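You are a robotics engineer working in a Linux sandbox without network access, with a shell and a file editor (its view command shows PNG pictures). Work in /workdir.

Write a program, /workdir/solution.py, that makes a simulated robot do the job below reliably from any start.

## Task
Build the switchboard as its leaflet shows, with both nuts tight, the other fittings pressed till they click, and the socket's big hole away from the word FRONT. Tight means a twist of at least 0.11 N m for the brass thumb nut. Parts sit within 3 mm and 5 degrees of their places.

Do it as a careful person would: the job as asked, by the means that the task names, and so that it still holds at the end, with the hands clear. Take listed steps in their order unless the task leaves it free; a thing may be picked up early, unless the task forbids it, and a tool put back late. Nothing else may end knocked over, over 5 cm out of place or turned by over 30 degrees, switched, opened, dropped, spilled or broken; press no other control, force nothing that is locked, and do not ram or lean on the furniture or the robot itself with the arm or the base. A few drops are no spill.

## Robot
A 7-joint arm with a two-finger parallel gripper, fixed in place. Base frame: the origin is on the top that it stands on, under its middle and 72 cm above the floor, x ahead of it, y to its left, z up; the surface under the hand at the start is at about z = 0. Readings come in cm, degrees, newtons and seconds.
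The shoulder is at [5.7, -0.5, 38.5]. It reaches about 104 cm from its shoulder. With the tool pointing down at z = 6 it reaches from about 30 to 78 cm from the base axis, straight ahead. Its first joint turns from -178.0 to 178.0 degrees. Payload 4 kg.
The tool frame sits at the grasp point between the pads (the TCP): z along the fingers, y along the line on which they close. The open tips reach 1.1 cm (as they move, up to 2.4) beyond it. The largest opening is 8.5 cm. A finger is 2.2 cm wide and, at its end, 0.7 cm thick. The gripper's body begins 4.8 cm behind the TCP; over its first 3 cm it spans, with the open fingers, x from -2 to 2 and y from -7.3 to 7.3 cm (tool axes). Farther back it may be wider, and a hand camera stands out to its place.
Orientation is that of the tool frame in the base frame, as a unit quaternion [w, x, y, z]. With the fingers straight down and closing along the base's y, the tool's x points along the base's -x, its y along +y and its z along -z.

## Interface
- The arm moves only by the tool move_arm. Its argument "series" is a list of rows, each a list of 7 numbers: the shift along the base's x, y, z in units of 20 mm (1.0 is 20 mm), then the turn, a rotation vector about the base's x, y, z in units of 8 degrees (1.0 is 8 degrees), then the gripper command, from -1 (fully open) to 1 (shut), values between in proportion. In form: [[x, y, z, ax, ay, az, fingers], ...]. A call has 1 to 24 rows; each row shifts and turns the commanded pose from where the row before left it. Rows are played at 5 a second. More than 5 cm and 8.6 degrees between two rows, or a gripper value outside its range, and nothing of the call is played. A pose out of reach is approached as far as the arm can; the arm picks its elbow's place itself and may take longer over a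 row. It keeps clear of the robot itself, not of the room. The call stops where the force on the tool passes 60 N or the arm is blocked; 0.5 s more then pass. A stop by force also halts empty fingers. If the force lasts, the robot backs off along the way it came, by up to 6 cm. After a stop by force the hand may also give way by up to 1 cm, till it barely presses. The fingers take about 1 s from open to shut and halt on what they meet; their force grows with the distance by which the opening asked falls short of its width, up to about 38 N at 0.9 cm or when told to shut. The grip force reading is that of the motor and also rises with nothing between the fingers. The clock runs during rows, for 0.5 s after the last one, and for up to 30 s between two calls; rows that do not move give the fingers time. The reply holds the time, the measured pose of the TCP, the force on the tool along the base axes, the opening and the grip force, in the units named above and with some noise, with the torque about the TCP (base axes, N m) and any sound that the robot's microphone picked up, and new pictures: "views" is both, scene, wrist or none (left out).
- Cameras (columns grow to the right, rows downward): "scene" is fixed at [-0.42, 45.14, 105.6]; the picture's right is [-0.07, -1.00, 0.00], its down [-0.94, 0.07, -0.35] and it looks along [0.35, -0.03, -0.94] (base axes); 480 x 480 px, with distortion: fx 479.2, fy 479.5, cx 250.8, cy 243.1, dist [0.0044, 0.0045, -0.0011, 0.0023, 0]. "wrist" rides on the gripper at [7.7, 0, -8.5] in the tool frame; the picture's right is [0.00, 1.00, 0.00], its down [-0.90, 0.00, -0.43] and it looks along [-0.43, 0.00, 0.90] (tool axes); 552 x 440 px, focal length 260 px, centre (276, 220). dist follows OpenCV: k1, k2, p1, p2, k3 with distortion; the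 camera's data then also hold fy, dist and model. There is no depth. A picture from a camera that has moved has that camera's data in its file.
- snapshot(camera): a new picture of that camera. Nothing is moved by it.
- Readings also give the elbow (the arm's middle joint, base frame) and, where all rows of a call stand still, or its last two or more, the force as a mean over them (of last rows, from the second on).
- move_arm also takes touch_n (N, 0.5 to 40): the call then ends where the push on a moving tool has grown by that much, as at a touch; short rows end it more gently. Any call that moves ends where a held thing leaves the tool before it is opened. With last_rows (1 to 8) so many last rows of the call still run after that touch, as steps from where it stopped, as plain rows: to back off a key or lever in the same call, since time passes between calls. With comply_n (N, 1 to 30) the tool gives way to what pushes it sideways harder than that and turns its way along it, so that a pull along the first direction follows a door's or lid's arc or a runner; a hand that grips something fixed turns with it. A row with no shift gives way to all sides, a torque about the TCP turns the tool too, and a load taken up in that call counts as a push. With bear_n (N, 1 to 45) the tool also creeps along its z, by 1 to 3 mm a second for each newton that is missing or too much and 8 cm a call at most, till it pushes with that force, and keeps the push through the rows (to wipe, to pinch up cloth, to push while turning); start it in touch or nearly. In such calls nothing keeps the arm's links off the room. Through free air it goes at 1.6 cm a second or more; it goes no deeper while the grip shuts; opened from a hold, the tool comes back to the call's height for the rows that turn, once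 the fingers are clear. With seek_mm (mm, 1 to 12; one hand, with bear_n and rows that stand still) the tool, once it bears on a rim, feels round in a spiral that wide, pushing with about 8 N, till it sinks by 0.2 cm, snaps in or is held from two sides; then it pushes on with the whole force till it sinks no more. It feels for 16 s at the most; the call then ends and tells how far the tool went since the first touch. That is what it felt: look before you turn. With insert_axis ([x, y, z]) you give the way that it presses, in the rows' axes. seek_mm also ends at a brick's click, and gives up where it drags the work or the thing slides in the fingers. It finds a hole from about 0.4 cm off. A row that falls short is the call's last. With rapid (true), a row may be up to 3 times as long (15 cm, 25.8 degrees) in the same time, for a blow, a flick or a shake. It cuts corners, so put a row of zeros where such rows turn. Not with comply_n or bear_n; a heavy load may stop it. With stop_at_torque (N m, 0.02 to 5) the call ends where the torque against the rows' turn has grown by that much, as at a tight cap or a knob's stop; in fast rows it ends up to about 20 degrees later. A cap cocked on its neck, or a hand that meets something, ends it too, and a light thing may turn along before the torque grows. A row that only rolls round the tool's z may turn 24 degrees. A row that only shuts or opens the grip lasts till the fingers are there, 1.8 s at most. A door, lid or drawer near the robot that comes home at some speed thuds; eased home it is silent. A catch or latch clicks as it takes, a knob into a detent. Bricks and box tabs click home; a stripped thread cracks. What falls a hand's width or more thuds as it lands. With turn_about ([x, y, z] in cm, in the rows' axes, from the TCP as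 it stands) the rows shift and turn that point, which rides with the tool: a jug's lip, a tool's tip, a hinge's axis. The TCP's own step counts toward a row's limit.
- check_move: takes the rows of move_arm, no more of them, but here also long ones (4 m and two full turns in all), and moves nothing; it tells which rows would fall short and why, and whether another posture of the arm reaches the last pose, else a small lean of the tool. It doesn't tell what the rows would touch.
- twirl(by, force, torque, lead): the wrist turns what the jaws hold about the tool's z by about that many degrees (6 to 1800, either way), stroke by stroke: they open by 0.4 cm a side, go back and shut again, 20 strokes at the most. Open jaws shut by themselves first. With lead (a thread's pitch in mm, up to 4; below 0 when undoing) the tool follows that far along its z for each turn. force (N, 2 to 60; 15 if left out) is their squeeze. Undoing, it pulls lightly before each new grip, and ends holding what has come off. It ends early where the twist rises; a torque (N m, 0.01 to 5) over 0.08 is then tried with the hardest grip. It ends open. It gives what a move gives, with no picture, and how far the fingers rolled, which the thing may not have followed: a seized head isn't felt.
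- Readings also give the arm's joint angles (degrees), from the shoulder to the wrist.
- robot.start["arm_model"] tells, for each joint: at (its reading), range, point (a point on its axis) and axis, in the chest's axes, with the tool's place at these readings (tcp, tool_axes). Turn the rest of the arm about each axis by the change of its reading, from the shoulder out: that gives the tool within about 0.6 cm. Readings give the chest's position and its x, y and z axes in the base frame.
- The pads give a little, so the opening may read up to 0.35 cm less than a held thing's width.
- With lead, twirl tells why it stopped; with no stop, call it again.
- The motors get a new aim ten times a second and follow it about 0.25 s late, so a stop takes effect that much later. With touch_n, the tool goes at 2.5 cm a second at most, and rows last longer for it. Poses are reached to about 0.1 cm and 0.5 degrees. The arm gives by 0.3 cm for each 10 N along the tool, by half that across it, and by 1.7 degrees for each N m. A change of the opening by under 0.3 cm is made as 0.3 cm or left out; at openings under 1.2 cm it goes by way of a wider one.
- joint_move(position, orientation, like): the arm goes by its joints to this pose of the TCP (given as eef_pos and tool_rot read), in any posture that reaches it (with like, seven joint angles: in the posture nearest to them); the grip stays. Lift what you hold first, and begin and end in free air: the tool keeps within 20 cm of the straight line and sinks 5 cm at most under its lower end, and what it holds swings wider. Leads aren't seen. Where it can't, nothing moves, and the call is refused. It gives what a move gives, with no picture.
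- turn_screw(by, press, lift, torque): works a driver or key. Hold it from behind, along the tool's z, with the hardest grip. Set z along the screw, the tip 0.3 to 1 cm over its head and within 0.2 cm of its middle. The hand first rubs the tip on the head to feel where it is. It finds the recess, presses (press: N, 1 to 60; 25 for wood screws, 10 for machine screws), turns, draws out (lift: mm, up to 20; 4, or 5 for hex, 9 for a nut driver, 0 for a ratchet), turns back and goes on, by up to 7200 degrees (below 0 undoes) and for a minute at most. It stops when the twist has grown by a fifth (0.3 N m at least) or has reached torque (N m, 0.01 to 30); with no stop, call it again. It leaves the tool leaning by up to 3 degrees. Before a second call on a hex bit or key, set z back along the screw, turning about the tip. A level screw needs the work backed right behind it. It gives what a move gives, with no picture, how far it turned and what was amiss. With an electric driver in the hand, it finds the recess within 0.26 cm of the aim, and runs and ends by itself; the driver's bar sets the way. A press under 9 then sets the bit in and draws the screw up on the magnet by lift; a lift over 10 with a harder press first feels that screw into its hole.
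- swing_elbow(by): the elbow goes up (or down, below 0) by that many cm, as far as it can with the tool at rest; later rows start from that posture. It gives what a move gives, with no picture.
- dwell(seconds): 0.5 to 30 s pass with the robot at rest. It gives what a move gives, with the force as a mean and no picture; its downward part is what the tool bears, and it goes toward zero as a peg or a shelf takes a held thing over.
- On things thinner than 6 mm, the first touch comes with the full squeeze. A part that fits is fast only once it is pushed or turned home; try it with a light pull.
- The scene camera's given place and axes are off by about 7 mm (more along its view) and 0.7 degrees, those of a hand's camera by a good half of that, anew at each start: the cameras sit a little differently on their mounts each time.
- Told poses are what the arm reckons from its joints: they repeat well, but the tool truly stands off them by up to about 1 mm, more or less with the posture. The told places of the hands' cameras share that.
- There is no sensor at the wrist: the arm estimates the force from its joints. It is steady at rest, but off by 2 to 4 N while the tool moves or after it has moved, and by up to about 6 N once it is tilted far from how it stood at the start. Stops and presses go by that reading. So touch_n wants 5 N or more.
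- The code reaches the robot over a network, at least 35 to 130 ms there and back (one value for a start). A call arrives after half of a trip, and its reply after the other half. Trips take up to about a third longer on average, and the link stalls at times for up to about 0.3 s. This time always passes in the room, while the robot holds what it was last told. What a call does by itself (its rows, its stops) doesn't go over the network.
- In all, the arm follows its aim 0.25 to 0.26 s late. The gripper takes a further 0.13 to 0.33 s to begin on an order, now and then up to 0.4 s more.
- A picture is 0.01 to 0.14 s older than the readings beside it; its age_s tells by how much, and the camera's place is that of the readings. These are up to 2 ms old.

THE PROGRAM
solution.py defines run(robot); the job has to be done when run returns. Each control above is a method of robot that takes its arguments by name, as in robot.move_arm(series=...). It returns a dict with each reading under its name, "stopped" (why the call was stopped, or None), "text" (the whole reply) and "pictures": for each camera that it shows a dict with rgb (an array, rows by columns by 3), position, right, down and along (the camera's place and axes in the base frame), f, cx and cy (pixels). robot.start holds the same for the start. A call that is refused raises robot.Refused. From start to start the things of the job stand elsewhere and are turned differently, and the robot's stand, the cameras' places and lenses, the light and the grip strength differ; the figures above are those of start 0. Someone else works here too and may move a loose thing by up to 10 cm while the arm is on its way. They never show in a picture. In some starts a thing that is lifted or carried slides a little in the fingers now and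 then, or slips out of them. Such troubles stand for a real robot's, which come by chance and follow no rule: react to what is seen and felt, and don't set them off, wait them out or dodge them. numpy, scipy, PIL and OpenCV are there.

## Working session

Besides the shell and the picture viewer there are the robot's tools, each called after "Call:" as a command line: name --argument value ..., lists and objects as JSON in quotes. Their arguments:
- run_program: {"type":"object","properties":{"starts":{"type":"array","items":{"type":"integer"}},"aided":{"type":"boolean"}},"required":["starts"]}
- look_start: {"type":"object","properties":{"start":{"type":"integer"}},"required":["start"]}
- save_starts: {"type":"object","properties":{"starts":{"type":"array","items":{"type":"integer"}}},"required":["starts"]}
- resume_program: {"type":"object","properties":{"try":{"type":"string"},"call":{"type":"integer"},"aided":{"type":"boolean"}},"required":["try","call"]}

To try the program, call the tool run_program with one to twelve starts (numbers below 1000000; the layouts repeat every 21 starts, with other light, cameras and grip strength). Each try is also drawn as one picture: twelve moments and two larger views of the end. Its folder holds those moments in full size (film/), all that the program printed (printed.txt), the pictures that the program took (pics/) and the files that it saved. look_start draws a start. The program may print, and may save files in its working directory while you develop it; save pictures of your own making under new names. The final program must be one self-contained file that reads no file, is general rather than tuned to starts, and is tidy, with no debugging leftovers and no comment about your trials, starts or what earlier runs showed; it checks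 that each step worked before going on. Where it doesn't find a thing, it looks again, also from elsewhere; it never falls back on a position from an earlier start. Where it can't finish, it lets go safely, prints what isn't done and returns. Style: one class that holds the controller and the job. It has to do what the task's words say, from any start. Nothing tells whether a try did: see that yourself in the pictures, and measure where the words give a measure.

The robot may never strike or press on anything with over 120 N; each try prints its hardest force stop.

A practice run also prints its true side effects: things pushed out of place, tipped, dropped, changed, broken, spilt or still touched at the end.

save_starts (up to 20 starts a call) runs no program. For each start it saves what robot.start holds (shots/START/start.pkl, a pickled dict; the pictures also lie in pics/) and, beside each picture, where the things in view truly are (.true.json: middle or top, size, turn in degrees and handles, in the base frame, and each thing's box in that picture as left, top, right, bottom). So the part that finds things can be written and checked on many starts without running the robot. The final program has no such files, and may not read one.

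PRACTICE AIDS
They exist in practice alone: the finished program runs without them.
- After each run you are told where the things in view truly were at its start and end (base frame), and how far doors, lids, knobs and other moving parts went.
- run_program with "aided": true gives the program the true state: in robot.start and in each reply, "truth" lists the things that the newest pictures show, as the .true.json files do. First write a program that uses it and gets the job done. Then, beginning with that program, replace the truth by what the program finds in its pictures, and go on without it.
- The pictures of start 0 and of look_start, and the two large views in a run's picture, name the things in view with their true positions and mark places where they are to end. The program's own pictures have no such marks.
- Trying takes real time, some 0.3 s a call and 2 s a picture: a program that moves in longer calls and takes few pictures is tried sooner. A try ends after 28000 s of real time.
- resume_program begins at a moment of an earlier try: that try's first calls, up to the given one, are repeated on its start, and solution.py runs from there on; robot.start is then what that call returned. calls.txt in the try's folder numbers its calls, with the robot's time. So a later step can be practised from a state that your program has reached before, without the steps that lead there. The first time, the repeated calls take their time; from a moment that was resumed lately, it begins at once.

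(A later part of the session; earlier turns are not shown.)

```bash
cd /workdir && cat src/g_job.py
```

```text
# ---------------------------------------------------------------------------------------------
# The controller and the job

ATTEMPTS = 8
WORK_RADIUS = 55
ASSEMBLY_SPREAD = (.3, .3, .06, .05, .05, .6)
HOLD_SPREAD = (.15, .06, .1, .4, 1.5, .6)


class SwitchboardBuilder:
    """Surveys the table, then fetches, lines up and fits the parts in the leaflet's order.

    A step that goes wrong raises a RuntimeError; the hand is then freed and the step begun again.
    """

    def __init__(self, robot):
        self.robot = robot
        self.reply = robot.start
        self.aim = self.tool = self.measured_pose()
        self.opening = OPEN
        self.lens, self.wood = np.eye(4), None
        self.free = blank_map()
        self.distances = distances_of(self.free)
        self.base = self.grid = self.held = self.grasp = self.lost = None
        self.loose, self.hints, self.decoys, self.blocks = [], [], [], []
        self.refused = np.zeros((0, 4, 4))
        self.steps = list(LEAFLET)
        self.module_widths = []
        self.clicks = self.pops = 0
        self.doubts = []

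    # ----- Talking to the robot

    def measured_pose(self):
        w, x, y, z = self.reply['tool_rot']
        return pose(Rotation.from_quat([x, y, z, w]).as_matrix(), self.reply['eef_pos'])

    def height_over(self, frame):
        return self.tool[2, 3] - frame[2, 3]

    def call(self, control, **arguments):
        """Runs a control, and notes where the tool is, what was heard and whether the part is still held."""
        self.reply = getattr(self.robot, control)(**arguments)
        self.tool = self.measured_pose()
        text = self.reply['text']
        self.listen(text)
        if self.reply['stopped'] or 'out of reach' in text or control != 'move_arm' or 'bear_n' in arguments:
            self.aim = self.tool
        if self.held:
            self.held.pose = self.tool @ self.grasp.hold
            if self.reply['grip_width'] < .5 * self.grasp.width or 'left the tool' in (self.reply['stopped'] or ''):
                self.lost, self.held = self.held, None
                raise RuntimeError(f'the {self.lost.kind} slipped out of the fingers')
        return not self.reply['stopped'] and 'out of reach' not in text

    def listen(self, text):
        """Counts the catches that have taken, and those that have let go again."""
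        sounds = ' '.join(line for line in text.split('\n') if line.startswith('heard'))
        self.clicks += sounds.count('snap') + sounds.count('click')
        self.pops += sounds.count('pop')

    def rows_to(self, path, step=4.9, angle=8.5):
        rows, start = [], self.aim
        fingers = float(np.clip(1 - 2 * self.opening / OPEN, -1, 1))
        for end, length in zip(path, np.broadcast_to(step, len(path))):
            shift, rotation = end[:3, 3] - start[:3, 3], turn_between(start, end)
            count = int(np.ceil(max(norm(shift) / length, norm(rotation) / angle, 1e-6)))
            rows += [[*(shift / count / 2).tolist(), *(rotation / count / 8).tolist(), fingers]] * count
            start = end
        return rows

    def move(self, path, step=4.9, rest=0, look=False, **guards):
        """Moves the tool along some poses and rests for some rows; tells whether it got to the end."""
        rows = self.rows_to([*path, *[path[-1]] * (3 if look else rest)], step if np.isscalar(step) else
                            [*step, *[1] * (3 if look else rest)])
        self.aim = path[-1]
        for first in range(0, len(rows), 24):
            views = {'views': 'wrist'} if look and first + 24 >= len(rows) else {}
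            if not self.call('move_arm', series=rows[first:first + 24], **views, **guards):
                return False
        return True

    def set_fingers(self, opening):
        self.opening = opening
        self.move([self.aim], rest=2)

    def settle(self, goal):
        """Brings the tool's measured pose, not just its aim, to a goal."""
        self.move([goal], step=1.2, rest=2)
        if not within(self.tool, shifted(goal, Z * self.height_over(goal)), .03, .2):
            self.move([goal @ inv(self.tool) @ self.aim], step=1.2, rest=2)

    def picture(self):
        """The picture of the last call, or else a new one."""
        if 'wrist' not in self.reply.get('pictures', {}):
            self.move([self.aim], look=True)
        return develop(self.reply['pictures']['wrist'], self.tool, self.reply['grip_width'], self.lens, self.wood)

    def in_reach(self, path):
        picked = np.unique(np.linspace(0, len(path) - 1, 22).round().astype(int))
        rows = self.rows_to([path[index] for index in picked], 99, 179)
        text = self.robot.check_move(series=rows)['text']
        self.listen(text)
        return 'every row is in reach' in text

    # ----- Getting about

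    def assembly(self):
        return [member for root in (self.base, self.grid) if root for member in [root, *root.riders]]

    def scenery(self, but=None):
        return [thing for thing in self.assembly() + self.loose if thing is not but]

    def room(self, tools, opening, but=None, load=np.zeros((0, 4))):
        return clearance(tools, opening, self.distances, self.scenery(but) + self.blocks, load)

    def room_on(self, path):
        """The room along a path for the hand as it is now, with the table counted in."""
        load = part_balls(self.held, self.grasp.hold) if self.held else np.zeros((0, 4))
        opening = self.grasp.width if self.held else max(self.opening, self.reply['grip_width'])
        lowest = np.minimum(table_room(path, opening), carried(path, load[:, :3])[..., 2].min(1, initial=99))
        return np.minimum(self.room(path, opening, load=load), np.minimum(lowest, path[:, 2, 3] - 2) + .5)

    def effort(self, tools):
        """The strain of some poses, raised near those that have turned out to be out of reach."""
        apart = norm((tools[:, None] - self.refused) * [1.6, 1.6, 1.6, .25], axis=(2, 3))
        return strain(tools) + 80 * np.exp(-apart).sum(1)

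    def whereabouts(self):
        """The aim in polar terms, with the twist counted as far round as the joints have gone."""
        here, joints = polar(self.aim[None])[0], self.reply['joint angles']
        here[5] += 360 * round((joints[4] + joints[6] - here[5]) / 360)
        return here

    def routes(self, goal):
        """The best ways to a pose in polar terms, with the room along them: up, perhaps inwards, over and down."""
        ends = np.array([self.whereabouts(), goal])
        pulls = [np.outer(which, pull) for which in ((1, 0), (0, 1), (1, 1))
                 for pull in ((0, -10), (0, -22), (9, -14), (-9, -14), (0, 8))]
        highest, options, routes = ends[:, 2].max(), [], []
        for floor, rise, pair in product((0, highest), (0, 3, 7, 13, 24), [np.zeros((2, 2)), *pulls]):
            tops = ends.copy()
            tops[:, 2] = np.minimum(np.maximum(ends[:, 2], floor) + rise, max(highest, 36))
            corners = np.array([ends[0], tops[0], *(tops + np.c_[pair, np.zeros((2, 4))]), tops[1], ends[1]])
            options.append((norm(np.diff(corners[:, :3], axis=0), axis=1).sum() / 4, corners))
        for length, corners in sorted(options, key=lambda option: option[0]):
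            if len(routes) > 2 and length > routes[0][0] + 4:
                break
            path = trace(corners)
            room = self.room_on(path)
            away = norm(path[:, None, :3, 3] - path[[0, -1], :3, 3], axis=2)
            lack = np.minimum((room[[0, -1]] + .25 * away).min(1), 2.5) - room
            cost = length + 10 * (np.maximum(lack, 0) ** 2).sum() + 100 * (strain(path[1:]) >= 50).sum()
            routes = sorted(routes + [(cost, path, room)], key=lambda route: route[0])
        return [route[1:] for route in routes[:12] if route[0] < routes[0][0] + 40]

    def raise_elbow(self):
        """Brings the elbow back up when it has drifted aside, unless that would straighten the wrist."""
        sunk = forearm(self.aim[None])[1][0, 2] - self.reply['elbow'][2]
        if sunk > 2 and droop(self.aim[None])[0] > 15 and self.reply['joint angles'][5] > 0:
            self.call('swing_elbow', by=40)

    def unwind(self):
        """Brings the arm into its plain posture; tells whether it was out of it."""
        _, _, swivel, _, roll, bend, _ = self.reply['joint angles']
        if max(abs(swivel), abs(roll)) < 12 and bend > 25:
            return False
        azimuth, *_, twist = self.whereabouts()
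        azimuth = np.clip(azimuth, -85, 85)
        stages = from_polar(np.array([[azimuth, radius, height, 0, 0, np.clip(twist, -120, 120)]
                                      for radius, height in ((42, 16), (36, 16), (48, 16), (40, 28))]))
        low = stages[:3][self.room_on(stages[:3]) > 2.5]
        for stage in [*low[:1], stages[3]]:
            if self.follow_route(stage):
                self.call('swing_elbow', by=40)
                return True
        self.move(self.routes(np.array([azimuth, 28, 31, 0, -29, twist]))[0][0])
        x, y, z, w = Rotation.from_matrix(self.aim[:3, :3]).as_quat()
        with suppress(self.robot.Refused):
            self.call('joint_move', position=self.aim[:3, 3].tolist(), orientation=[w, x, y, z],
                      like=[float(angle) for angle in (azimuth, 8, 0, 128, 0, 15, wrap(twist))])
        return True

    def follow_route(self, goal, then=(), look=False):
        """Takes the best route that suits the arm's joints as they are; tells whether there is one."""
        routes = self.routes(polar(goal[None])[0])
        costs = []
        for path, _ in routes:
            if min(costs, default=np.inf) > len(costs) or len(costs) < 3:
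                costs.append(posture_cost(self.reply['joint angles'], np.array([*path, *then]), self.distances))
        for index in np.argsort(costs + np.arange(len(costs)))[:3]:
            path, room = routes[index]
            if costs[index] < 50 and self.in_reach([*path, *then]):
                if not self.move(path, np.where(room < 1.5, 2.5, 4.9), look=look):
                    raise RuntimeError('the arm was stopped on its way')
                return True
        return False

    def travel(self, goal, then=(), look=False):
        """Goes round the obstacles to a pose from which some further poses are in reach; tells whether it could."""
        self.raise_elbow()
        if self.follow_route(goal, then, look) or (self.unwind() and self.follow_route(goal, then, look)):
            return True
        self.refused = np.array([*self.refused, [goal, *then][bool(then)]])
        return False

    def look_from(self, eye, point, heading=None):
        """Takes a picture of a point from as near to an eye's place, and to a heading, as there is room."""
        tools, costs = [], []
        inward = (SHOULDER - point) * [1, 1, 0] / norm((SHOULDER - point)[:2])
        for turned, pitch, rise, pull in product(range(0, 360, 30), (0, 20, 40, 60), (0, 7, 15), (0, 8, 18, 30, -10)):
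            axes = tool_axes(turned, pitch)
            place = eye + Z * rise + inward * pull
            ray = (point - place) @ axes
            if ray[2] > 0 and -.55 < ray[0] / ray[2] < .1 and abs(ray[1]) < .6 * ray[2]:
                tools.append(pose(axes, place - axes @ CAMERA))
                costs.append(rise + 1.5 * abs(pull) + (0 if heading is None else abs(wrap(turned - heading)) / 8))
        tools = np.array(tools)
        costs += (squeeze_cost(np.minimum(self.room(tools, OPEN), tools[:, 2, 3] - 9), 3)
                  + norm((polar(tools) - self.whereabouts())[:, 3:], axis=1) / 40)
        self.opening = OPEN
        for _ in range(8):
            if self.travel(tools[(costs + self.effort(tools)).argmin()], look=True):
                return self.picture()
        raise RuntimeError('a view is out of reach')

    # ----- Finding the parts

    def survey(self):
        """Looks over the table from an outer and an inner arc, measures the base and lists the parts."""
        scene = self.robot.start['pictures']['scene']
        middle = bearing(scene['position'] - scene['along'] * scene['position'][2] / scene['along'][2] - SHOULDER)
        azimuths = np.linspace(max(middle - 62, -92), min(middle + 54, 92), 4)
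        if self.whereabouts()[0] > azimuths.mean():
            azimuths = azimuths[::-1]
        self.move([shifted(self.aim, Z * max(0, 33 - self.aim[2, 3]))])
        pictures = []
        for radius, height, pitch, arc in ((47, 44, 33, azimuths), (36, 41, 5, azimuths[::-1])):
            for azimuth in arc:
                axes = tool_axes(azimuth, pitch)
                eye = SHOULDER * [1, 1, 0] + turn(Z * azimuth) @ [radius, 0, height]
                goal = polar(pose(axes, eye - axes @ CAMERA)[None])[0]
                self.move(trace(np.array([self.whereabouts(), goal])), look=True)
                pictures.append(self.picture())
        self.wood = table_tone(np.vstack([tones_of(picture.rgb)[::2, ::2] for picture in pictures]))
        pictures = [develop(picture.shot, picture.tool, picture.opening, self.lens, self.wood) for picture in pictures]
        long_parts = []
        for kind in LONG:
            long_parts += filter(None, [find_long(kind, pictures, long_parts, SHOULDER + 20 * X, 62)])
        long_parts = [part for part in long_parts if part.trust > LIKELY / 2]
        if not long_parts or long_parts[0].kind != 'base':
            raise RuntimeError('the base is not in sight')
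        self.base, *self.loose = long_parts
        self.calibrate(pictures, (5, 4, 3, 2))
        self.update_map(pictures)
        pictures += self.study_base()
        self.calibrate(pictures, (4, 3, 2, 2))
        self.take_stock(pictures[:8], middle_of(self.base), WORK_RADIUS + 10)
        clear_over_leaflet(self.free, self.base.pose)
        self.distances = distances_of(self.free)

    def calibrate(self, pictures, reaches):
        """Finds how the camera sits on the hand, from the edges of the long parts."""
        self.lens = fit_edges(pictures, self.scenery(), ON_TABLE, reaches=reaches, lens=self.lens)
        for picture in pictures:
            mount(picture, self.lens)

    def update_map(self, pictures):
        for picture in pictures:
            carve(self.free, picture, self.scenery())
        self.distances = distances_of(self.free)

    def study_base(self):
        """Looks at the base from both sides, and turns its frame so that FRONT is at the front."""
        pictures = []
        for attempt in range(3):
            frame = self.base.pose
            ends = sorted((1, -1), key=lambda end: -self.aim[:3, 0] @ frame[:3, 0] * end)
            for end, side in zip(ends, (1, -1) if attempt % 2 else (-1, 1)):
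                eye = apply(frame, [5 * end, (7 + 2 * attempt) * side, 23])
                pictures.append(self.look_from(eye, middle_of(self.base), bearing(frame[:3, 0] * end)))
            self.follow_assembly(pictures[-2:])
            front, back = np.nan_to_num([lettering(pictures, self.base, side) for side in (-1, 1)], nan=.17)
< truncated lines 285-481 >
... 2.5 / max(-raised[2, 2], .6))], step=1.5)
        if self.height_over(grasp.tool) < 1:
            self.blocks.append(part)
            self.let_go(grasp.opening)
        return bool(self.held)

    def let_go(self, opening):
        """Opens the fingers and draws them back."""
        self.held = None
        self.set_fingers(opening)
        self.move([shifted(backed_off(self.aim, 4), 1.5 * Z)], step=2)

    def plan_set_down(self, x):
        """Where to set the held part down: on bare table, upright if it can be, and so that it is easy to take again."""
        part, hold, opening = self.held, self.grasp.hold, opening_for(self.grasp.width)
        spots = np.array([SHOULDER * [1, 1, 0] + turn(Z * azimuth) @ X * radius
                          for radius in range(30, 68, 5) for azimuth in range(-90, 91, 5)])
        room = room_at(spots + 2 * Z, self.distances, self.scenery() + self.blocks)
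        costs = (norm(spots - middle_of(part), axis=1) + norm(spots - middle_of(self.base), axis=1)) / 12
        costs += 3 * np.maximum(9 - room, 0)
        chosen = [index for index in np.argsort(costs) if room[index] > 3.5][:60 if part.kind in LONG else 25]
        rest_cost = rest_costs(part.kind, hold[None], opening)[0]
        tilt, quarters = rests_of(part.kind)[rest_cost.argmin()]
        frames = np.array([level(*spots[index], yaw) @ resting(part.kind, tilt)
                           for index in chosen for yaw in range(0, 360, 20)])
        tools = frames @ inv(hold)
        starts = np.array([backed_off(tool, 5) for tool in tools])
        room = np.minimum(self.room(tools, opening, load=part_balls(part, hold)), self.room(starts, opening))
        costs = (np.repeat(costs[chosen], 18) + np.maximum(self.effort(tools), strain(starts)) + squeeze_cost(room, 2.5)
                 + norm((polar(tools) - self.whereabouts())[:, 3:], axis=1) / 40)
        options, here = [], self.whereabouts()
        for _ in range(30):
            index = costs.argmin()
            onward = self.plan_grasp(new_thing(part.kind, frames[index]), x)
            route = trace(np.array([here, here + [0, 0, 5, 0, 0, 0], *polar(np.array([starts[index], tools[index]]))]))
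            awkward = min(posture_cost(self.reply['joint angles'], route, self.distances), 50) / 4
            later = (onward.cost if onward else 999) + awkward
            options.append((costs[index] + later, index))
            if later < 100 * quarters + 22 + 12 * (quarters > 0) + len(options):
                break
            costs[index % 18::18] += 2
            costs[index] = np.inf
        return tools[min(options)[1]]

    def set_down(self, x):
        """Sets the held part down on the table, and notes where it stands."""
        part = self.held
        for _ in range(12):
            place = self.plan_set_down(x)
            if not self.travel(shifted(place, 2.5 * Z), then=[place, backed_off(place, 5)]):
                continue
            self.move([shifted(place, -.1 * Z)], step=.4, touch_n=7)
            if self.height_over(place) < 1.2:
                part.pose = place @ self.grasp.hold
                self.loose.append(part)
                self.let_go(opening_for(self.grasp.width))
                return
            self.blocks.append(new_thing('socket', level(*middle_of(part)[:2])))
            self.move([shifted(self.aim, 3 * Z)], step=1.5)
        raise RuntimeError(f'there is no place to set the {part.kind} down')

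    # ----- Fitting

    def measure_hold(self, picture):
        """Measures how the part sits in the fingers, where it may have slid; tells whether it could."""
        pivot = self.tool @ pose(position=Z * (tip_reach(self.grasp.width) - .4))
        start, axes = self.tool @ self.grasp.first_hold, tool_axes(bearing(self.tool[:3, 0]))
        guesses = []
        for offset in product((0, .3, -.3), (0,), (0, .45, .9)):
            guess = new_thing(self.held.kind, shifted(start, axes @ offset))
            fit_edges([picture], [guess], HOLD_SPREAD, axes=axes, reaches=(5, 3, 2))
            motion = inv(pivot) @ guess.pose @ inv(start) @ pivot
            aside, _, out = motion[:3, 3]
            guess.trust = guess.agreement - .38 * abs(aside) - max(-.6 * out, .33 * out) - .5 * abs(motion[0, 2])
            guesses.append(guess)
        best = max(guesses, key=lambda guess: guess.trust)
        self.held.pose, self.held.agreement, self.grasp.hold = best.pose, best.agreement, inv(self.tool) @ best.pose
        return best.agreement > .2

    def line_up(self, kind, x):
        """Brings the held part over its place, by what the camera shows of both; returns the tool's pose at home."""
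        way = HANDLING[kind]
        lift = Z * (way.hover - way.seat)
        seats = self.seats(kind, x, self.grasp.hold)
        for _ in seats:
            seat = seats[(self.seat_costs(kind, seats, self.grasp.opening)
                          + np.abs(polar(seats)[:, 5] - self.whereabouts()[5]) / 40).argmin()]
            if self.travel(shifted(seat, lift), then=[seat], look=True):
                break
        else:
            raise RuntimeError(f'the place of the {kind} is out of reach')
        for _ in range(4):
            picture = self.picture()
            if not self.measure_hold(picture):
                raise RuntimeError(f'the {kind} has shifted in the fingers')
            if read_lens([picture], self.held).kind != kind:
                raise RuntimeError(f'the part in the hand is no {kind}')
            if not self.follow_assembly([picture]):
                self.find_assembly()
            seats = self.seats(kind, x, self.grasp.hold)
            seat = min(seats, key=lambda seat: difference(seat, self.tool)[1])
            if -seat[2, 2] < np.cos(np.radians(way.lean + 14)):
                raise RuntimeError(f'the {kind} has turned in the fingers')
            if within(self.tool, shifted(seat, lift), .5, 2.5):
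                return seat
            if within(self.tool, shifted(seat, lift), 2, 30):
                self.move([shifted(seat, lift)], step=1.2, look=True)
            elif not self.travel(shifted(seat, lift), then=[seat], look=True):
                break
        raise RuntimeError(f'the {kind} could not be lined up')

    def find_assembly(self):
        """Finds the base after it has been moved, and carries over what is on it."""
        self.move([shifted(self.aim, 14 * Z)], look=True)
        pictures, before = [self.picture()], self.base.pose
        guesses = [new_thing('base', before @ level(x, y, 0, yaw))
                   for x, y, yaw in product(range(-8, 9, 8), range(-8, 9, 8), range(-30, 31, 5))]
        masks = [unexplained(pictures[0], [self.held] if self.held else [])]
        best = max((match(pictures, masks, guesses[k:k + 13], 5)[0] for k in range(0, len(guesses), 13)),
                   key=lambda guess: guess.score)
        for root in filter(None, (self.base, self.grid)):
            move_thing(root, best.pose @ inv(before))
        if not (self.follow_assembly(pictures) and self.follow_assembly(pictures)):
            raise RuntimeError('the base is not where it was')

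    def feel_for_place(self):
        self.move([self.aim], rest=2, bear_n=10, seek_mm=4, insert_axis=[0, 0, -1])

    def insert(self, kind, seat):
        """Lowers the part into its place, feeling for it if it meets the rim; tells whether it went in."""
        way = HANDLING[kind]
        gap = way.mouth - way.seat
        above = shifted(seat, Z * (gap + .35))
        if kind == 'terminal':
            self.move([shifted(seat, Z * self.height_over(seat))], step=1.2)
            if not self.move([above], step=.5, touch_n=10):
                raise RuntimeError('something is in the way of the terminal block')
        self.settle(above)
        self.move([shifted(self.aim, -Z * (gap + .5))], step=.25, touch_n=7)
        if self.height_over(seat) > .6 * gap:
            self.feel_for_place()
        return self.height_over(seat) <= .6 * gap

    def push(self, force, depth):
        """Pushes down till the force is there, then eases off."""
        if self.move([shifted(self.aim, -Z * depth)], step=.15, touch_n=force):
            self.move([self.tool], rest=1)

    def push_in_grip(self, seat, forces):
        """Pushes the held part with growing force; tells whether it has clicked."""
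        for force in forces:
            if not self.latched():
                self.push(force, self.height_over(seat) + force / 15)
        return self.latched()

    def snap_in(self, seat):
        """Pushes home a part that may be resting on a rim too low to feel; tells whether it has clicked."""
        if not self.push_in_grip(seat, (20, 28)):
            self.feel_for_place()
        return self.push_in_grip(seat, (28,))

    def latched(self):
        return self.clicks > self.pops

    def press(self, part, force):
        """Presses on a fitted part with the finger tips; tells whether it sits in its place."""
        contact = part.pose @ part.contact
        above = shifted(contact, 3.4 * Z)
        self.opening = HANDLING[part.kind].presser
        if not within(self.aim, above, 8, 20) and not self.travel(above, then=[contact]):
            return False
        self.move([shifted(self.aim, Z * max((above - self.aim)[2, 3], 0)), above], step=2, rest=4)
        self.move([shifted(contact, -.1 * Z)], step=.4, touch_n=6)
        self.push(force, self.height_over(contact) + 2)
        height = self.height_over(contact)
        self.move([above], step=1.5)
        return abs(height) < .5

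    def press_home(self, kind, seat):
        """Presses a part till it clicks, first in the grip, then from above; tells whether it is in its place."""
        part = self.held
        if kind not in SHALLOW and self.height_over(seat) < .6:
            self.push_in_grip(seat, (20, 28))
        part.pose = seat @ self.grasp.hold
        part.contact = inv(part.pose) @ pressing_pose(part, seat[:3, :3])
        self.let_go(self.grasp.width + 1.2)
        seated = True
        for force in (30, 36, 42, 45):
            if not self.latched() or self.pops and force == 30:
                seated = self.press(part, force)
        if self.pops and self.grid:
            for rank, neighbour in enumerate(reversed(self.grid.riders)):
                if not (rank and self.latched()):
                    self.press(neighbour, 30)
        return seated or self.latched()

    def twirl(self, way):
        """Turns the nut on (1) or off (-1) till the twist rises or it comes free; returns the angle."""
        angle = 0
        for _ in range(5):
            self.call('twirl', by=1800 * way, force=15, lead=.7 * way, torque=.2)
            angle += abs(self.reply['fingers rolled'])
            if self.reply['stopped']:
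                break
        return angle

    def tighten(self, seat):
        """Lets the nut sit on its stud, and twirls it down; tells whether it got tight at the thread's end."""
        nut, self.held = self.held, None
        self.set_fingers(self.grasp.width + .9)
        start = pose(tool_axes(bearing(seat[:3, 0])), nut.pose[:3, 3] + Z * (.2 + tip_reach(self.grasp.width)))
        self.settle(start)
        angle = self.twirl(1)
        tight = 'rose to the torque' in (self.reply['stopped'] or '')
        if tight and angle < 4 * 360:
            self.twirl(-1)
            self.held = nut
            self.grasp.hold = self.grasp.first_hold = inv(start) @ level(*nut.pose[:3, 3])
            raise RuntimeError('the nut binds too early')
        self.let_go(self.grasp.width + 1.2)
        return tight

    def fit(self, kind, x):
        """Fits the held part and adds it to the assembly."""
        part, way = self.held, HANDLING[kind]
        self.clicks = self.pops = 0
        for tries_left in (2, 1, 0):
            seat = self.line_up(kind, x)
            if self.insert(kind, seat) and (kind not in SHALLOW or self.snap_in(seat) or not tries_left):
                break
            self.move([shifted(self.aim, Z * (way.hover - way.seat - self.height_over(seat)))], step=.8)
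        else:
            raise RuntimeError(f'the {kind} does not go in')
        if kind == 'grid':
            if self.height_over(seat) > .3:
                raise RuntimeError('the grid does not go down')
            self.let_go(self.grasp.width + 1.2)
            self.grid = part
            part.pose = self.base.pose @ level(0, 0, RIM)
            return
        if not (self.tighten(seat) if kind == 'nut' else self.press_home(kind, seat)):
            self.lost = part
            raise RuntimeError(f'the {kind} is not fast')
        if kind == 'nut':
            part.pose = self.base.pose @ level(x, 0, GRID_TOP)
        elif not self.latched():
            self.doubts.append(kind)
        (self.base if kind in ('terminal', 'nut') else self.grid).riders.append(part)

    # ----- The job

    def free_hand(self, x=0):
        """Lifts the hand out of whatever it was doing, and sets down what it holds."""
        if self.aim[2, 3] < 13:
            self.move([shifted(backed_off(self.aim, 0 if self.held else 3), 3 * Z)], step=.5, touch_n=25)
        if self.held:
            self.set_down(x)

    def complete(self, kind, x):
        """Fetches and fits one part, beginning again after each setback."""
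        for attempt in range(ATTEMPTS):
            if attempt % 3 == 0:
                self.refused = self.refused[:0]
            try:
                if attempt:
                    self.free_hand(x)
                self.fetch(kind, x)
                self.fit(kind, x)
                return
            except (RuntimeError, self.robot.Refused) as error:
                print(f'Setback: {error}.')
        raise RuntimeError(f'the {kind} could not be fitted')

    def withdraw(self):
        """Leaves the hand empty and clear of the work."""
        try:
            self.free_hand()
        except (RuntimeError, self.robot.Refused) as error:
            print(f'Setback: {error}.')
        if self.held:
            self.held = None
            self.move([shifted(self.aim, -Z * self.aim[2, 3])], step=.5, touch_n=7)
            self.let_go(opening_for(self.grasp.width))
        azimuth = np.clip(self.whereabouts()[0], -80, 80)
        for place in from_polar(np.array([[azimuth, radius, 28, 0, 0, 0] for radius in (42, 36, 50)])):
            if self.travel(place):
                return

    def build(self):
        try:
            self.survey()
            while self.steps:
                self.complete(*self.steps[0])
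                self.steps.pop(0)
            print(f'All is in place, but no click was heard from: {", ".join(self.doubts)}.' if self.doubts
                  else 'The switchboard is built.')
        except (RuntimeError, self.robot.Refused) as error:
            print(f'Stopped, as {error}. Not fitted: {", ".join(kind for kind, _ in self.steps)}.')
        self.withdraw()


def run(robot):
    SwitchboardBuilder(robot).build()
```

```bash
cd /workdir && sed -n 280,485p src/g_job.py
```

```text
            for end, side in zip(ends, (1, -1) if attempt % 2 else (-1, 1)):
                eye = apply(frame, [5 * end, (7 + 2 * attempt) * side, 23])
                pictures.append(self.look_from(eye, middle_of(self.base), bearing(frame[:3, 0] * end)))
            self.follow_assembly(pictures[-2:])
            front, back = np.nan_to_num([lettering(pictures, self.base, side) for side in (-1, 1)], nan=.17)
            if abs(front - back) > .1:
                if back > front:
                    self.base.pose = self.base.pose @ level(0, 0, 0, 180)
                return pictures
        raise RuntimeError('the word FRONT is not in sight')

    def missing(self, kind):
        """How many parts of a kind's family are still needed but not found."""
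        family = family_of(kind)
        return sum(step[0] in family for step in self.steps) - sum(part.kind in family for part in self.loose)

    def on_table(self, point):
        """Whether bare table has been seen next to a point that the arm can get to."""
        column, row = np.rint(cell_of(point)).astype(int)
        return abs(bearing(point - SHOULDER)) < 110 and self.free[0, max(row - 9, 0):row + 10, max(column - 9, 0):column + 10].sum() > 40

    def take_stock(self, pictures, centre, radius, tumbled=False):
        """Adds the missing parts that some pictures show near a place; doubtful ones are kept as hints."""
        found = [find_long(kind, pictures, self.scenery(), centre, min(radius, 60))
                 for kind in LONG[1:] if self.missing(kind) > 0]
        kinds = [kind for kind in HANDLING if kind not in LONG and self.missing(kind) > 0]
        if kinds:
            self.update_map(pictures)
            masks = [unexplained(picture, self.scenery()) for picture in pictures]
            found += [identify(pictures, masks, self.scenery(), spot, kinds, tumbled)
                      for spot in find_spots(pictures, masks, centre, radius) if self.on_table(spot)]
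        found = [part for part in found if part and not stands_at(self.blocks, part)]
        for part in found:
            part.trust -= max(norm(middle_of(part) - middle_of(self.base)) - WORK_RADIUS, 0) / 20
        for part in sorted(found, key=lambda part: -part.trust):
            if not stands_at(self.loose, part) and (part.trust > SURE or not stands_at(self.decoys, part)):
                if part.trust > LIKELY and self.missing(part.kind) > 0:
                    self.loose.append(part)
                elif part.trust > 0:
                    self.hints.append(part)
        self.update_map(pictures)

    def forget(self, part):
        self.loose = [other for other in self.loose if other is not part]

    def candidates(self, kind):
        """The loose parts that may be of a kind, likeliest and nearest first."""
        parts = [part for part in self.loose if part.kind == kind or (part.kind in family_of(kind) and part.pose[2, 2] < .9)]
        return sorted(parts, key=lambda part: (part.kind != kind, part.pose[2, 2] < .9,
                                               norm(middle_of(part) - self.aim[:3, 3])))

    def search(self, kind):
        """Looks for a part where it was lost, then at doubtful spots, then all over the table."""
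        family = family_of(kind)
        if self.missing(kind) <= 0:
            self.hints = [part for part in self.loose if part.kind in family] + self.hints
            self.loose = [part for part in self.loose if part.kind not in family]
        leads = [*filter(None, [self.lost]), *[hint for hint in self.hints if hint.kind in family][:3]]
        self.lost, self.hints = None, [hint for hint in self.hints if hint.kind not in family]
        places = [middle_of(part) * [1, 1, 0] for part in leads]
        middle, first = bearing(middle_of(self.base) - SHOULDER), [*places, self.aim[:3, 3]][0]
        sweep = [SHOULDER * [1, 1, 0] + turn(Z * azimuth) @ X * radius
                 for radius, spacing in ((24, 40), (50, 26), (75, 20))
                 for azimuth in np.arange(middle - 80, middle + 81, spacing) if abs(azimuth) < 102]
        missing = self.missing(kind)
        for place in places + sorted(filter(self.on_table, sweep), key=lambda place: norm(place - first)):
            across = turn(Z * bearing(place - SHOULDER)) @ Y
            pictures = [self.look_from(place + 28 * Z + side * across, place) for side in (-7, 7)]
            self.follow_assembly(pictures)
            self.take_stock(pictures, place, 24, tumbled=True)
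            if self.missing(kind) < missing and self.candidates(kind):
                return
        if not self.candidates(kind):
            raise RuntimeError(f'the {kind} is not in sight')

    def recognise(self, part):
        """Measures a part from close by; if it isn't there any more, looks round it and returns None."""
        pictures, others = [self.picture()], self.scenery(but=part)
        masks = [unexplained(pictures[0], others)]
        self.forget(part)
        seen = new_thing(part.kind, part.pose)
        fit_edges(pictures, [seen], ON_TABLE, others, reaches=(7, 4, 3, 2))
        appraise(pictures, masks, seen)
        if part.kind in LONG:
            seen.trust = seen.agreement + min(seen.quality, .6) - seen.crowding
        else:
            rival = identify(pictures, masks, others, middle_of(part), family_of(part.kind), bool(seen.trust < LIKELY))
            if rival and (seen.trust < LIKELY or merit(rival) > merit(seen) * 1.03 or rival.kind != seen.kind):
                seen = rival
        if seen.trust > LIKELY - .2 * (part.kind == 'nut') or (seen.agreement > .5 and stands_at(self.decoys, seen)):
            self.loose.append(read_lens(pictures, seen))
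            return seen
        self.decoys.append(part)
        missing = self.missing(part.kind)
        self.take_stock(pictures, middle_of(part), 14)
        self.lost = part if self.missing(part.kind) == missing else None
        return None

    def follow_assembly(self, pictures):
        """Measures the base and the grid anew, as they slide a little under the work; tells whether they are there."""
        roots = [root for root in (self.base, self.grid) if root]
        before = [root.pose for root in roots]
        fit_edges(pictures, roots, ASSEMBLY_SPREAD, [self.held] if self.held else [], reaches=(5, 3, 2))
        there = max(root.agreement for root in roots) > .35
        for root, old in zip(roots, before):
            new = level(*root.pose[:2, 3], RIM * (root is self.grid), bearing(root.pose[:3, 0])) if there else old
            move_thing(root, new @ inv(root.pose))
        return there

    # ----- Taking and setting down

    def seats(self, kind, x, hold):
        """The tool's poses that put a part, held so, home."""
        carrier = self.base if kind in ('terminal', 'grid', 'nut') else self.grid
        home = carrier.pose @ level(x, 0, HANDLING[kind].seat - carrier.pose[2, 3])
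        spins = ONE_WAY if kind in NARROW else HANDLING[kind].spins
        return np.array([home @ level(0, 0, 0, spin) for spin in spins]) @ inv(hold)

    def seat_costs(self, kind, seats, opening):
        way = HANDLING[kind]
        high = level(0, 0, way.hover - way.seat + 2) @ seats
        return (np.maximum(self.effort(seats), strain(high))
                + squeeze_cost(clearance(seats, opening, self.distances, []), 2))

    def plan_grasp(self, part, x):
        """The best way to take a part: so that it can be fitted, else so that it can be set down better."""
        grasps = grasps_of(part)
        tools = np.array([grasp.tool for grasp in grasps])
        holds = np.array([grasp.hold for grasp in grasps])
        starts = np.array([backed_off(tool) for tool in tools])
        costs = np.maximum(self.effort(tools), strain(starts))
        costs[(costs >= 50) | (table_room(tools, OPEN) < .6)] = np.inf
        costs += ([grasp.pitch ** 2 / 250 + abs(grasp.skew) for grasp in grasps]
                  + norm((polar(starts) - self.whereabouts())[:, 3:], axis=1) / 30)
        onward = rest_costs(part.kind, holds, OPEN).min(1)
        for index in np.flatnonzero(costs < np.inf):
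            grasp = grasps[index]
            if grasp.final:
                cost = self.seat_costs(part.kind, self.seats(part.kind, x, grasp.hold), grasp.opening).min()
                grasp.final = cost < 50
                onward[index] = cost if grasp.final else onward[index]
        costs += onward
        best = None
        for index in np.argsort(costs)[:150]:
            if costs[index] == np.inf or (best and costs[index] >= best.cost):
                break
            grasp = grasps[index]
            approach = np.array([backed_off(grasp.tool, gap) for gap in (0, 2, 4.5, STAND_OFF)])
            room = self.room(approach, grasp.opening, part).min()
            if room < .5 and (tight := self.room(approach, grasp.opening - .8, part).min()) > room + .1:
                grasp.opening, room = grasp.opening - .8, tight
            grasp.cost = costs[index] + squeeze_cost(room) + 150 * (room < .1)
            if not best or grasp.cost < best.cost:
                best = grasp
        return best

    def fetch(self, kind, x):
        """Ends with a part of a kind held so that it can be fitted."""
        for _ in range(24):
            if self.lost or not self.candidates(kind):
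                self.search(kind)
            part = self.candidates(kind)[0]
            grasp = self.plan_grasp(part, x)
            if not grasp:
                raise RuntimeError(f'the {kind} is out of reach')
            self.opening = grasp.opening
            if not self.travel(backed_off(grasp.tool), then=[grasp.tool], look=True):
                continue
            part = self.recognise(part)
            if not any(part is other for other in self.candidates(kind)):
                continue
            grasp = self.plan_grasp(part, x)
            near = grasp and within(self.aim, backed_off(grasp.tool), 3.5, 25)
            if near and self.in_reach([backed_off(grasp.tool, 5), grasp.tool]) and self.take(part, grasp):
                if grasp.final:
                    return
                self.set_down(x)
        raise RuntimeError(f'the {kind} could not be taken')

    def take(self, part, grasp):
        """Closes the fingers on a part and lifts it; tells whether they hold what was expected."""
        self.opening = grasp.opening
        self.move([backed_off(grasp.tool, 5)], step=2.5)
        if not self.move([grasp.tool], step=.5, touch_n=10) and not within(self.tool, grasp.tool, .3, 3):
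            self.refused = np.array([*self.refused, grasp.tool])
            raise RuntimeError(f'the fingers met something on the way to the {part.kind}')
        self.set_fingers(0)
        width = self.reply['grip_width']
        across = (part.kind == 'regulator' and grasp.final and self.module_widths
                  and width > np.median(self.module_widths) + .055)
        if across or not -.4 < width - grasp.width < .25:
            part.pose = part.pose @ level(0, 0, 0, 90 * bool(across))
            self.let_go(grasp.opening)
            return False
        if part.kind in NARROW and grasp.final:
            self.module_widths.append(width)
        error = inv(self.tool) @ grasp.tool
        grasp.hold = grasp.first_hold = shifted(grasp.hold, error[:3, 3] * [1, 0, 1])
        self.forget(part)
        self.held, self.grasp = part, grasp
        raised = shifted(self.aim, .8 * Z)
        self.move([raised, backed_off(raised, 2.5 / max(-raised[2, 2], .6))], step=1.5)
        if self.height_over(grasp.tool) < 1:
            self.blocks.append(part)
            self.let_go(grasp.opening)
        return bool(self.held)
```

```bash
cd /workdir && cat src/a_geometry.py src/b_shapes.py src/c_robot.py
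```

```text
"""Builds the switchboard as its leaflet shows.

Lengths are in cm, angles in degrees, and poses are 4 x 4 matrices in the robot's base frame.
A part's frame has its origin in the middle of its underside, x along the board (to the right as
seen from FRONT), y away from FRONT and z up.
"""
from contextlib import suppress
from functools import lru_cache
from itertools import product
from types import SimpleNamespace

import cv2
import numpy as np
from scipy.spatial.transform import Rotation

# ---------------------------------------------------------------------------------------------
# Poses

X, Y, Z = np.eye(3)
inv = np.linalg.inv
norm = np.linalg.norm


def pose(rotation=np.eye(3), position=(0, 0, 0)):
    matrix = np.eye(4)
    matrix[:3, :3], matrix[:3, 3] = rotation, position
    return matrix


def turn(vector):
    """The rotation matrix of a rotation vector."""
    return cv2.Rodrigues(np.radians(np.asarray(vector, float)))[0]


def turns(vectors):
    return Rotation.from_rotvec(vectors, degrees=True).as_matrix()


def turn_between(start, end):
    """The rotation vector, in the outer frame, that leads from one pose to another."""
    return Rotation.from_matrix(end[:3, :3] @ start[:3, :3].T).as_rotvec(degrees=True)


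def level(x, y, z=0., yaw=0.):
    return pose(turn(Z * yaw), (x, y, z))


def nudge(change):
    """The pose of three shifts and a rotation vector."""
    return pose(turn(change[3:6]), change[:3])


def shifted(frame, offset):
    return pose(frame[:3, :3], frame[:3, 3] + offset)


def apply(frame, points):
    return np.asarray(points) @ frame[:3, :3].T + frame[:3, 3]


def bearing(vector):
    return np.degrees(np.arctan2(vector[1], vector[0]))


def wrap(angle):
    return (angle + 180) % 360 - 180


# ---------------------------------------------------------------------------------------------
# The shapes of the parts: stacks of upright prisms with a colour each

WOOD, WHITE, DARK, GREY, ORANGE, RED, BRASS, BROWN, ANY = range(9)
SLOT = 2.35
FLOOR, RIM, GRID_TOP, STUD_TOP, FACE_TOP = 1.65, 5.6, 6.4, 7.4, 7.8
STUD_X = 12.4
BODY, FACE = 2.2, 3.6


def block(length, width, bottom, top, colour, x=0., y=0.):
    corners = np.array([[-1, -1], [1, -1], [1, 1], [-1, 1]]) * [length / 2, width / 2] + [x, y]
    return SimpleNamespace(outline=corners, bottom=bottom, top=top, colour=colour)


def disc(diameter, bottom, top, colour, x=0., y=0.):
    sides = 16 if diameter > 1 else 8
    angles = (np.arange(sides) + .5) * 2 * np.pi / sides
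    corners = np.c_[np.cos(angles), np.sin(angles)] * diameter / 2 / np.cos(np.pi / sides) ** .7 + [x, y]
    return SimpleNamespace(outline=corners, bottom=bottom, top=top, colour=colour)


def frame_of(length, width, window_length, window_width, bottom, top, colour):
    rail, end = (width - window_width) / 2, (length - window_length) / 2
    return ([block(end, width, bottom, top, colour, x=side * (length - end) / 2) for side in (-1, 1)]
            + [block(window_length, rail, bottom, top, colour, y=side * (width - rail) / 2) for side in (-1, 1)])


def module(length, colour=WHITE):
    return [block(length - .43, 3.99, 0, BODY, DARK), block(length, 4.48, BODY, FACE, colour)]


def inside(points, low, high):
    return ((points[:, None] > low) & (points[:, None] < high)).all(2).any(1)


def build_shape(solids):
    """The faces, short pieces of edge and bounding boxes of a list of prisms; flat ones are marks."""
    faces, pieces, low, high = [], [], [], []
    for index, solid in enumerate(solids):
        count = len(solid.outline)
        lower, upper = (np.c_[solid.outline, np.full(count, z)] for z in (solid.bottom, solid.top))
        normals = np.cross(np.roll(upper, -1, 0) - upper, Z)
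        normals /= norm(normals, axis=1, keepdims=True)
        low.append(lower.min(0))
        high.append(upper.max(0))
        edges = []
        for i, j in zip(range(count), np.roll(range(count), -1)):
            if solid.top == solid.bottom:
                edges.append((upper[i], upper[j], Z, Z, False))
                continue
            faces.append((np.array([lower[i], lower[j], upper[j], upper[i]]), normals[i], index))
            edges += [(upper[i], upper[j], Z, normals[i], False), (lower[i], lower[j], -Z, normals[i], False),
                      (lower[j], upper[j], normals[i], normals[j], count > 4)]
        faces += [(upper, Z, index)] + [(lower, -Z, index)] * (solid.top > solid.bottom)
        for start, end, first, second, smooth in edges:
            length = norm(end - start)
            cuts = np.linspace(0, 1, 1 + int(np.ceil(length / (.8 if length < 6 else 1.5))))
            along = start + (end - start) * (cuts if count > 4 else .06 + .88 * cuts)[:, None]
            pieces += [(a, b, first, second, smooth, index) for a, b in zip(along, along[1:])]
    low, high = np.array(low), np.array(high)
    start, end, first, second, smooth, owner = map(np.array, zip(*pieces))
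    boxy = np.array([len(solid.outline) == 4 for solid in solids])
    covered = [inside((start + end) / 2 + .03 * way, low[boxy], high[boxy])
               for way in (first - second, second - first, first + second)]
    keep = ~(covered[0] | covered[1]) | covered[2]
    return SimpleNamespace(
        normals=np.array([face[1] for face in faces]), face_owner=np.array([face[2] for face in faces]),
        face_start=np.cumsum([0] + [len(face[0]) for face in faces]), low=low, high=high, boxy=boxy, colours=np.array([solid.colour for solid in solids]),
        start=start[keep], end=end[keep], first=first[keep], second=second[keep], smooth=smooth[keep],
        owner=owner[keep], middle=(low.min(0) + high.max(0)) / 2, size=high.max(0) - low.min(0),
        corners=np.vstack([face[0] for face in faces]))


SOLIDS = {
    'base': [block(32, 8.4, 0, 1.2, ANY), block(21.9, 4.8, 1.2, FLOOR, WHITE),
             *frame_of(28.2, 5.6, 21.9, 4.8, 1.2, RIM, WHITE),
             *[disc(.42, RIM, STUD_TOP, ANY, x=x) for x in (-STUD_X, STUD_X)]],
    'grid': [*frame_of(28, 5.5, 9 * SLOT - .24, 4.06, 0, .8, GREY),
             *[block(.24, 4.06, 0, .8, GREY, x=(bar - 4.5) * SLOT) for bar in (1, 2, 3, 5, 6, 8)],
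             *[disc(.6, .8, .8, DARK, x=x) for x in (-STUD_X, STUD_X)]],
    'cover': frame_of(28.6, 5.8, 21.26, 4.68, 0, 1.3, BROWN),
    'terminal': [block(5.4, 2.2, 0, 1.5, ORANGE),
                 *[disc(.69, 1.5, 1.5, BRASS, x, y) for x in (-1.8, 0, 1.8) for y in (-.55, .55)]],
    'nut': [disc(2.08, 0, .9, BRASS), disc(.52, .9, .9, DARK)],
    'rocker': [*module(2.23), block(1.8, 3.8, FACE, 3.83, WHITE)],
    'indicator': [*module(2.23), block(1.33, 2.74, FACE, 3.72, RED)],
    'charger': [*module(2.23, DARK), *[block(length, width, FACE, FACE, colour, y=y) for y in (-.86, .86)
                                       for length, width, colour in ((1.5, .64, ANY), (1.22, .4, DARK))]],
    'regulator': [*module(4.59), disc(.55, FACE, 4.7, ANY),
                  *[disc(.24, FACE, FACE, DARK, 1.87 * np.cos(a), 1.87 * np.sin(a)) for a in np.arange(8) * np.pi / 4]],
    'socket': [*module(4.59), disc(.72, FACE, FACE, DARK, 0, 1.1), *[disc(.55, FACE, FACE, DARK, x, -.7) for x in (-.95, .95)]],
    'knob': [disc(2.66, 0, 1.5, GREY)],
}
SHAPES = {kind: build_shape(solids) for kind, solids in SOLIDS.items()}
ROUND = ('nut', 'knob')
LONG = ('base', 'grid', 'cover')
NARROW = ('rocker', 'indicator', 'charger')
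WIDE = ('regulator', 'socket')
SHALLOW = ('terminal', 'cover', 'knob')


def family_of(kind):
    """The kinds that look like this one unless their faces show."""
    return next((family for family in (('rocker', 'indicator'), WIDE) if kind in family), (kind,))


@lru_cache(None)
def resting(kind, tilt):
    """The pose in which a part, tilted by this rotation vector, lies on the table with its middle over the origin."""
    frame = pose(turn(tilt))
    middle = apply(frame, SHAPES[kind].middle)
    return shifted(frame, [-middle[0], -middle[1], -apply(frame, SHAPES[kind].corners)[:, 2].min()])


# ---------------------------------------------------------------------------------------------
# The arm and the hand

SHOULDER = np.array([6., 0., 38.48])
UPPER_ARM, FOREARM, HAND = 42.08, 31.44, 30.95
OPEN = 8.53
CAMERA = np.array([7.7, 0., -8.5])
STAND = np.array([(-20., -12., 5.8), (11.3, 20.3, 8.8)])
JOINT_AXES = (Z, Y, -Z, Y, -Z, Y, -Z)
JOINT_COMFORT = np.array([(-125, -8, -110, 0, -112, -28, -168), (125, 122, 110, 146, 112, 116, 168)])
LINK_LENGTHS = (0, UPPER_ARM, 0, FOREARM, 0, HAND, 0)


def tip_reach(opening):
    """How far the finger tips lie beyond the tool frame."""
    return np.sqrt(5.75 ** 2 - (3.7 - (OPEN - opening) / 2) ** 2) - 3.3


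def tool_axes(heading, pitch=0.):
    """The hand with its camera side towards a heading, its fingers lifted that way by the pitch."""
    return turn(Z * heading) @ turn(-Y * pitch) @ np.diag([1., -1., -1.])


def finger_pieces(opening):
    """Half thickness and outline (y, z in the tool frame) of a finger's pad, its back and its links."""
    y, z = opening / 2, tip_reach(opening)
    return [(1.1, [(y, z), (y + .7, z), (y + .7, z - 3.75), (y, z - 3.75)]),
            (.8, [(y + .7, z - .4), (y + 1.3, z - 1.2), (y + 1.4, z - 3.4), (y + 2.9, z - 4.5), (y + .2, z - 4.5)]),
            (1.5, [(y + .2, z - 4.1), (y + 3.1, z - 4.6), (max(y + 3.1, 6.), -6.), (6.8, -8.5), (.7, -7.7)])]


def hand_balls(opening):
    """Balls (x, y, z, radius in the tool frame) that cover the hand; the first twelve are the fingers' ends."""
    y, z = opening / 2, tip_reach(opening)
    finger = [(.6, y + .35, z - .5, .5), (.4, y + .65, z - 1.6, .75), (.4, y + .65, z - 2.9, .75),
              (.4, y + 1.7, z - 5.4, 1.4), (.4, 5.3, -7.3, 1.6)]
    return np.array([(i * x, j * y, z, radius) for x, y, z, radius in finger for i in (-1, 1) for j in (-1, 1)]
                    + [(0, 0, -10.4, 5.6), (0, 0, -15, 3.8)] + [(0, 0, -z, 4.7) for z in (19, 23, 27, HAND)]
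                    + [(8.3, 0, -9.7, 2.5)] + [(5.5, y, -15.5, 2.5) for y in (-3, 0, 3)])


def carried(tools, points):
    """Where points of the tool frame are for each of several poses."""
    return points @ tools[:, :3, :3].transpose(0, 2, 1) + tools[:, None, :3, 3]


def table_room(tools, opening):
    """How high the hand, but for the fingers' ends, stays over the table."""
    balls = hand_balls(opening)[12:]
    return (carried(tools, balls[:, :3])[..., 2] - balls[:, 3]).min(1)


def polar(tools):
    """Poses as the wrist's azimuth and radius, the tool's height, its lean (two angles) and its twist."""
    wrist = tools[:, :3, 3] - HAND * tools[:, :3, 2] - SHOULDER
    azimuth = bearing(wrist.T)
    local = turns(np.outer(-azimuth, Z)) @ tools[:, :3, :3] @ tool_axes(0)
    twist = np.degrees(np.arctan2(local[:, 1, 0] - local[:, 0, 1], local[:, 0, 0] + local[:, 1, 1]))
    lean = Rotation.from_matrix(local @ turns(np.outer(-twist, Z))).as_rotvec(degrees=True)
    return np.c_[azimuth, norm(wrist[:, :2], axis=1), tools[:, 2, 3], lean[:, :2], twist]


def from_polar(rows):
    around = turns(np.outer(rows[:, 0], Z))
    tools = np.tile(np.eye(4), (len(rows), 1, 1))
    tools[:, :3, :3] = around @ turns(rows[:, 3:6] * [1, 1, 0]) @ turns(np.outer(rows[:, 5], Z)) @ tool_axes(0)
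    tools[:, :3, 3] = SHOULDER + around[:, :, 0] * rows[:, 1:2] + HAND * tools[:, :3, 2]
    tools[:, 2, 3] = rows[:, 2]
    return tools


def forearm(tools):
    """The places of the wrist and of the raised elbow."""
    wrist = tools[:, :3, 3] - HAND * tools[:, :3, 2]
    distance = norm(wrist - SHOULDER, axis=1, keepdims=True)
    line = (wrist - SHOULDER) / distance
    up = Z - line * line[:, 2:]
    along = np.clip((UPPER_ARM ** 2 - FOREARM ** 2 + distance ** 2) / 2 / distance, 0, UPPER_ARM)
    return wrist, SHOULDER + along * line + np.sqrt(UPPER_ARM ** 2 - along ** 2) * up / norm(up, axis=1, keepdims=True)


def droop(tools):
    """How far the hand bends down from the line of the raised forearm, in the arm's plane."""
    wrist, elbow = forearm(tools)
    side = np.cross(Z, wrist - SHOULDER)
    sine = (np.cross(wrist - elbow, tools[:, :3, 2]) * side).sum(1) / norm(side, axis=1) / FOREARM
    return np.degrees(np.arcsin(np.clip(sine, -1, 1)))


def strain(tools):
    """How awkward poses are for the arm: 0 is easy, 50 and more is out of reach."""
    wrist, elbow = forearm(tools)
    distance = norm(wrist - SHOULDER, axis=1)
    bend = np.degrees(np.arccos(np.clip(((wrist - elbow) * tools[:, :3, 2]).sum(1) / FOREARM, -1, 1)))
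    azimuth, radius, *_, twist = polar(tools).T
    ahead = ((elbow - SHOULDER) * (wrist - SHOULDER))[:, :2].sum(1) / radius
    nearest = np.hypot(radius, np.maximum(np.abs(wrist[:, 2] + 1.5 - SHOULDER[2]) - 1.5, 0))
    slack = np.array([(nearest - 24.7) / 2, 72.6 - distance, (radius - 17) / 3, ahead / 3, (108 - bend) / 8,
                      (droop(tools) + 20) / 10, (101 - np.abs(azimuth)) / 2, (160 - np.abs(twist)) / 15])
    return (np.maximum(3 - slack, 0) + 50 * (slack < 0)).sum(0) + np.abs(twist) / 60


def links(joints):
    """The places and axes of the joints at some angles, and the pose of the arm's end."""
    frame, places, axes = pose(position=SHOULDER), [], []
    for angle, axis, length in zip(joints, JOINT_AXES, LINK_LENGTHS):
        places.append(frame[:3, 3])
        axes.append(frame[:3, :3] @ axis)
        frame = frame @ pose(turn(axis * angle)) @ pose(position=Z * length)
    return np.array(places), np.array(axes), frame


def postures(joints, path):
    """The joints' angles and places along a path, for an arm that follows it by the smallest steps."""
    angles, spots = [], []
    for goal in path @ inv(path[0]) @ links(joints)[2]:
        for _ in range(2):
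            places, axes, end = links(joints)
            slope = np.c_[np.cross(axes, end[:3, 3] - places) / 100, axes]
            miss = np.r_[np.degrees((goal - end)[:3, 3] / 100), turn_between(end, goal)]
            joints = joints + slope @ np.linalg.solve(slope.T @ slope + 1e-5 * np.eye(6), miss)
        angles.append(joints)
        spots.append(places)
    return np.array(angles), np.array(spots)


def difference(start, end):
    """The distance and the angle between two poses."""
    return norm(end[:3, 3] - start[:3, 3]), norm(turn_between(start, end))


def within(start, end, distance, angle):
    return bool((np.array(difference(start, end)) <= (distance, angle)).all())


def trace(corners):
    """Poses, a row apart, along straight lines between corners in polar terms."""
    rows = [corners[:1]]
    for start, end in zip(corners, corners[1:]):
        azimuth, radius, height, *lean, twist = end - start
        sweep = np.radians(azimuth) * (max(start[1], end[1]) + norm(start[3:5]) / 2)
        count = max((norm([sweep, radius, 1.5 * height]) + norm(lean) * .3) / 4.4, norm([*lean, azimuth + twist]) / 8)
        rows.append(np.linspace(start, end, int(np.ceil(count)) + 1)[1:])
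    return from_polar(np.vstack(rows))
```

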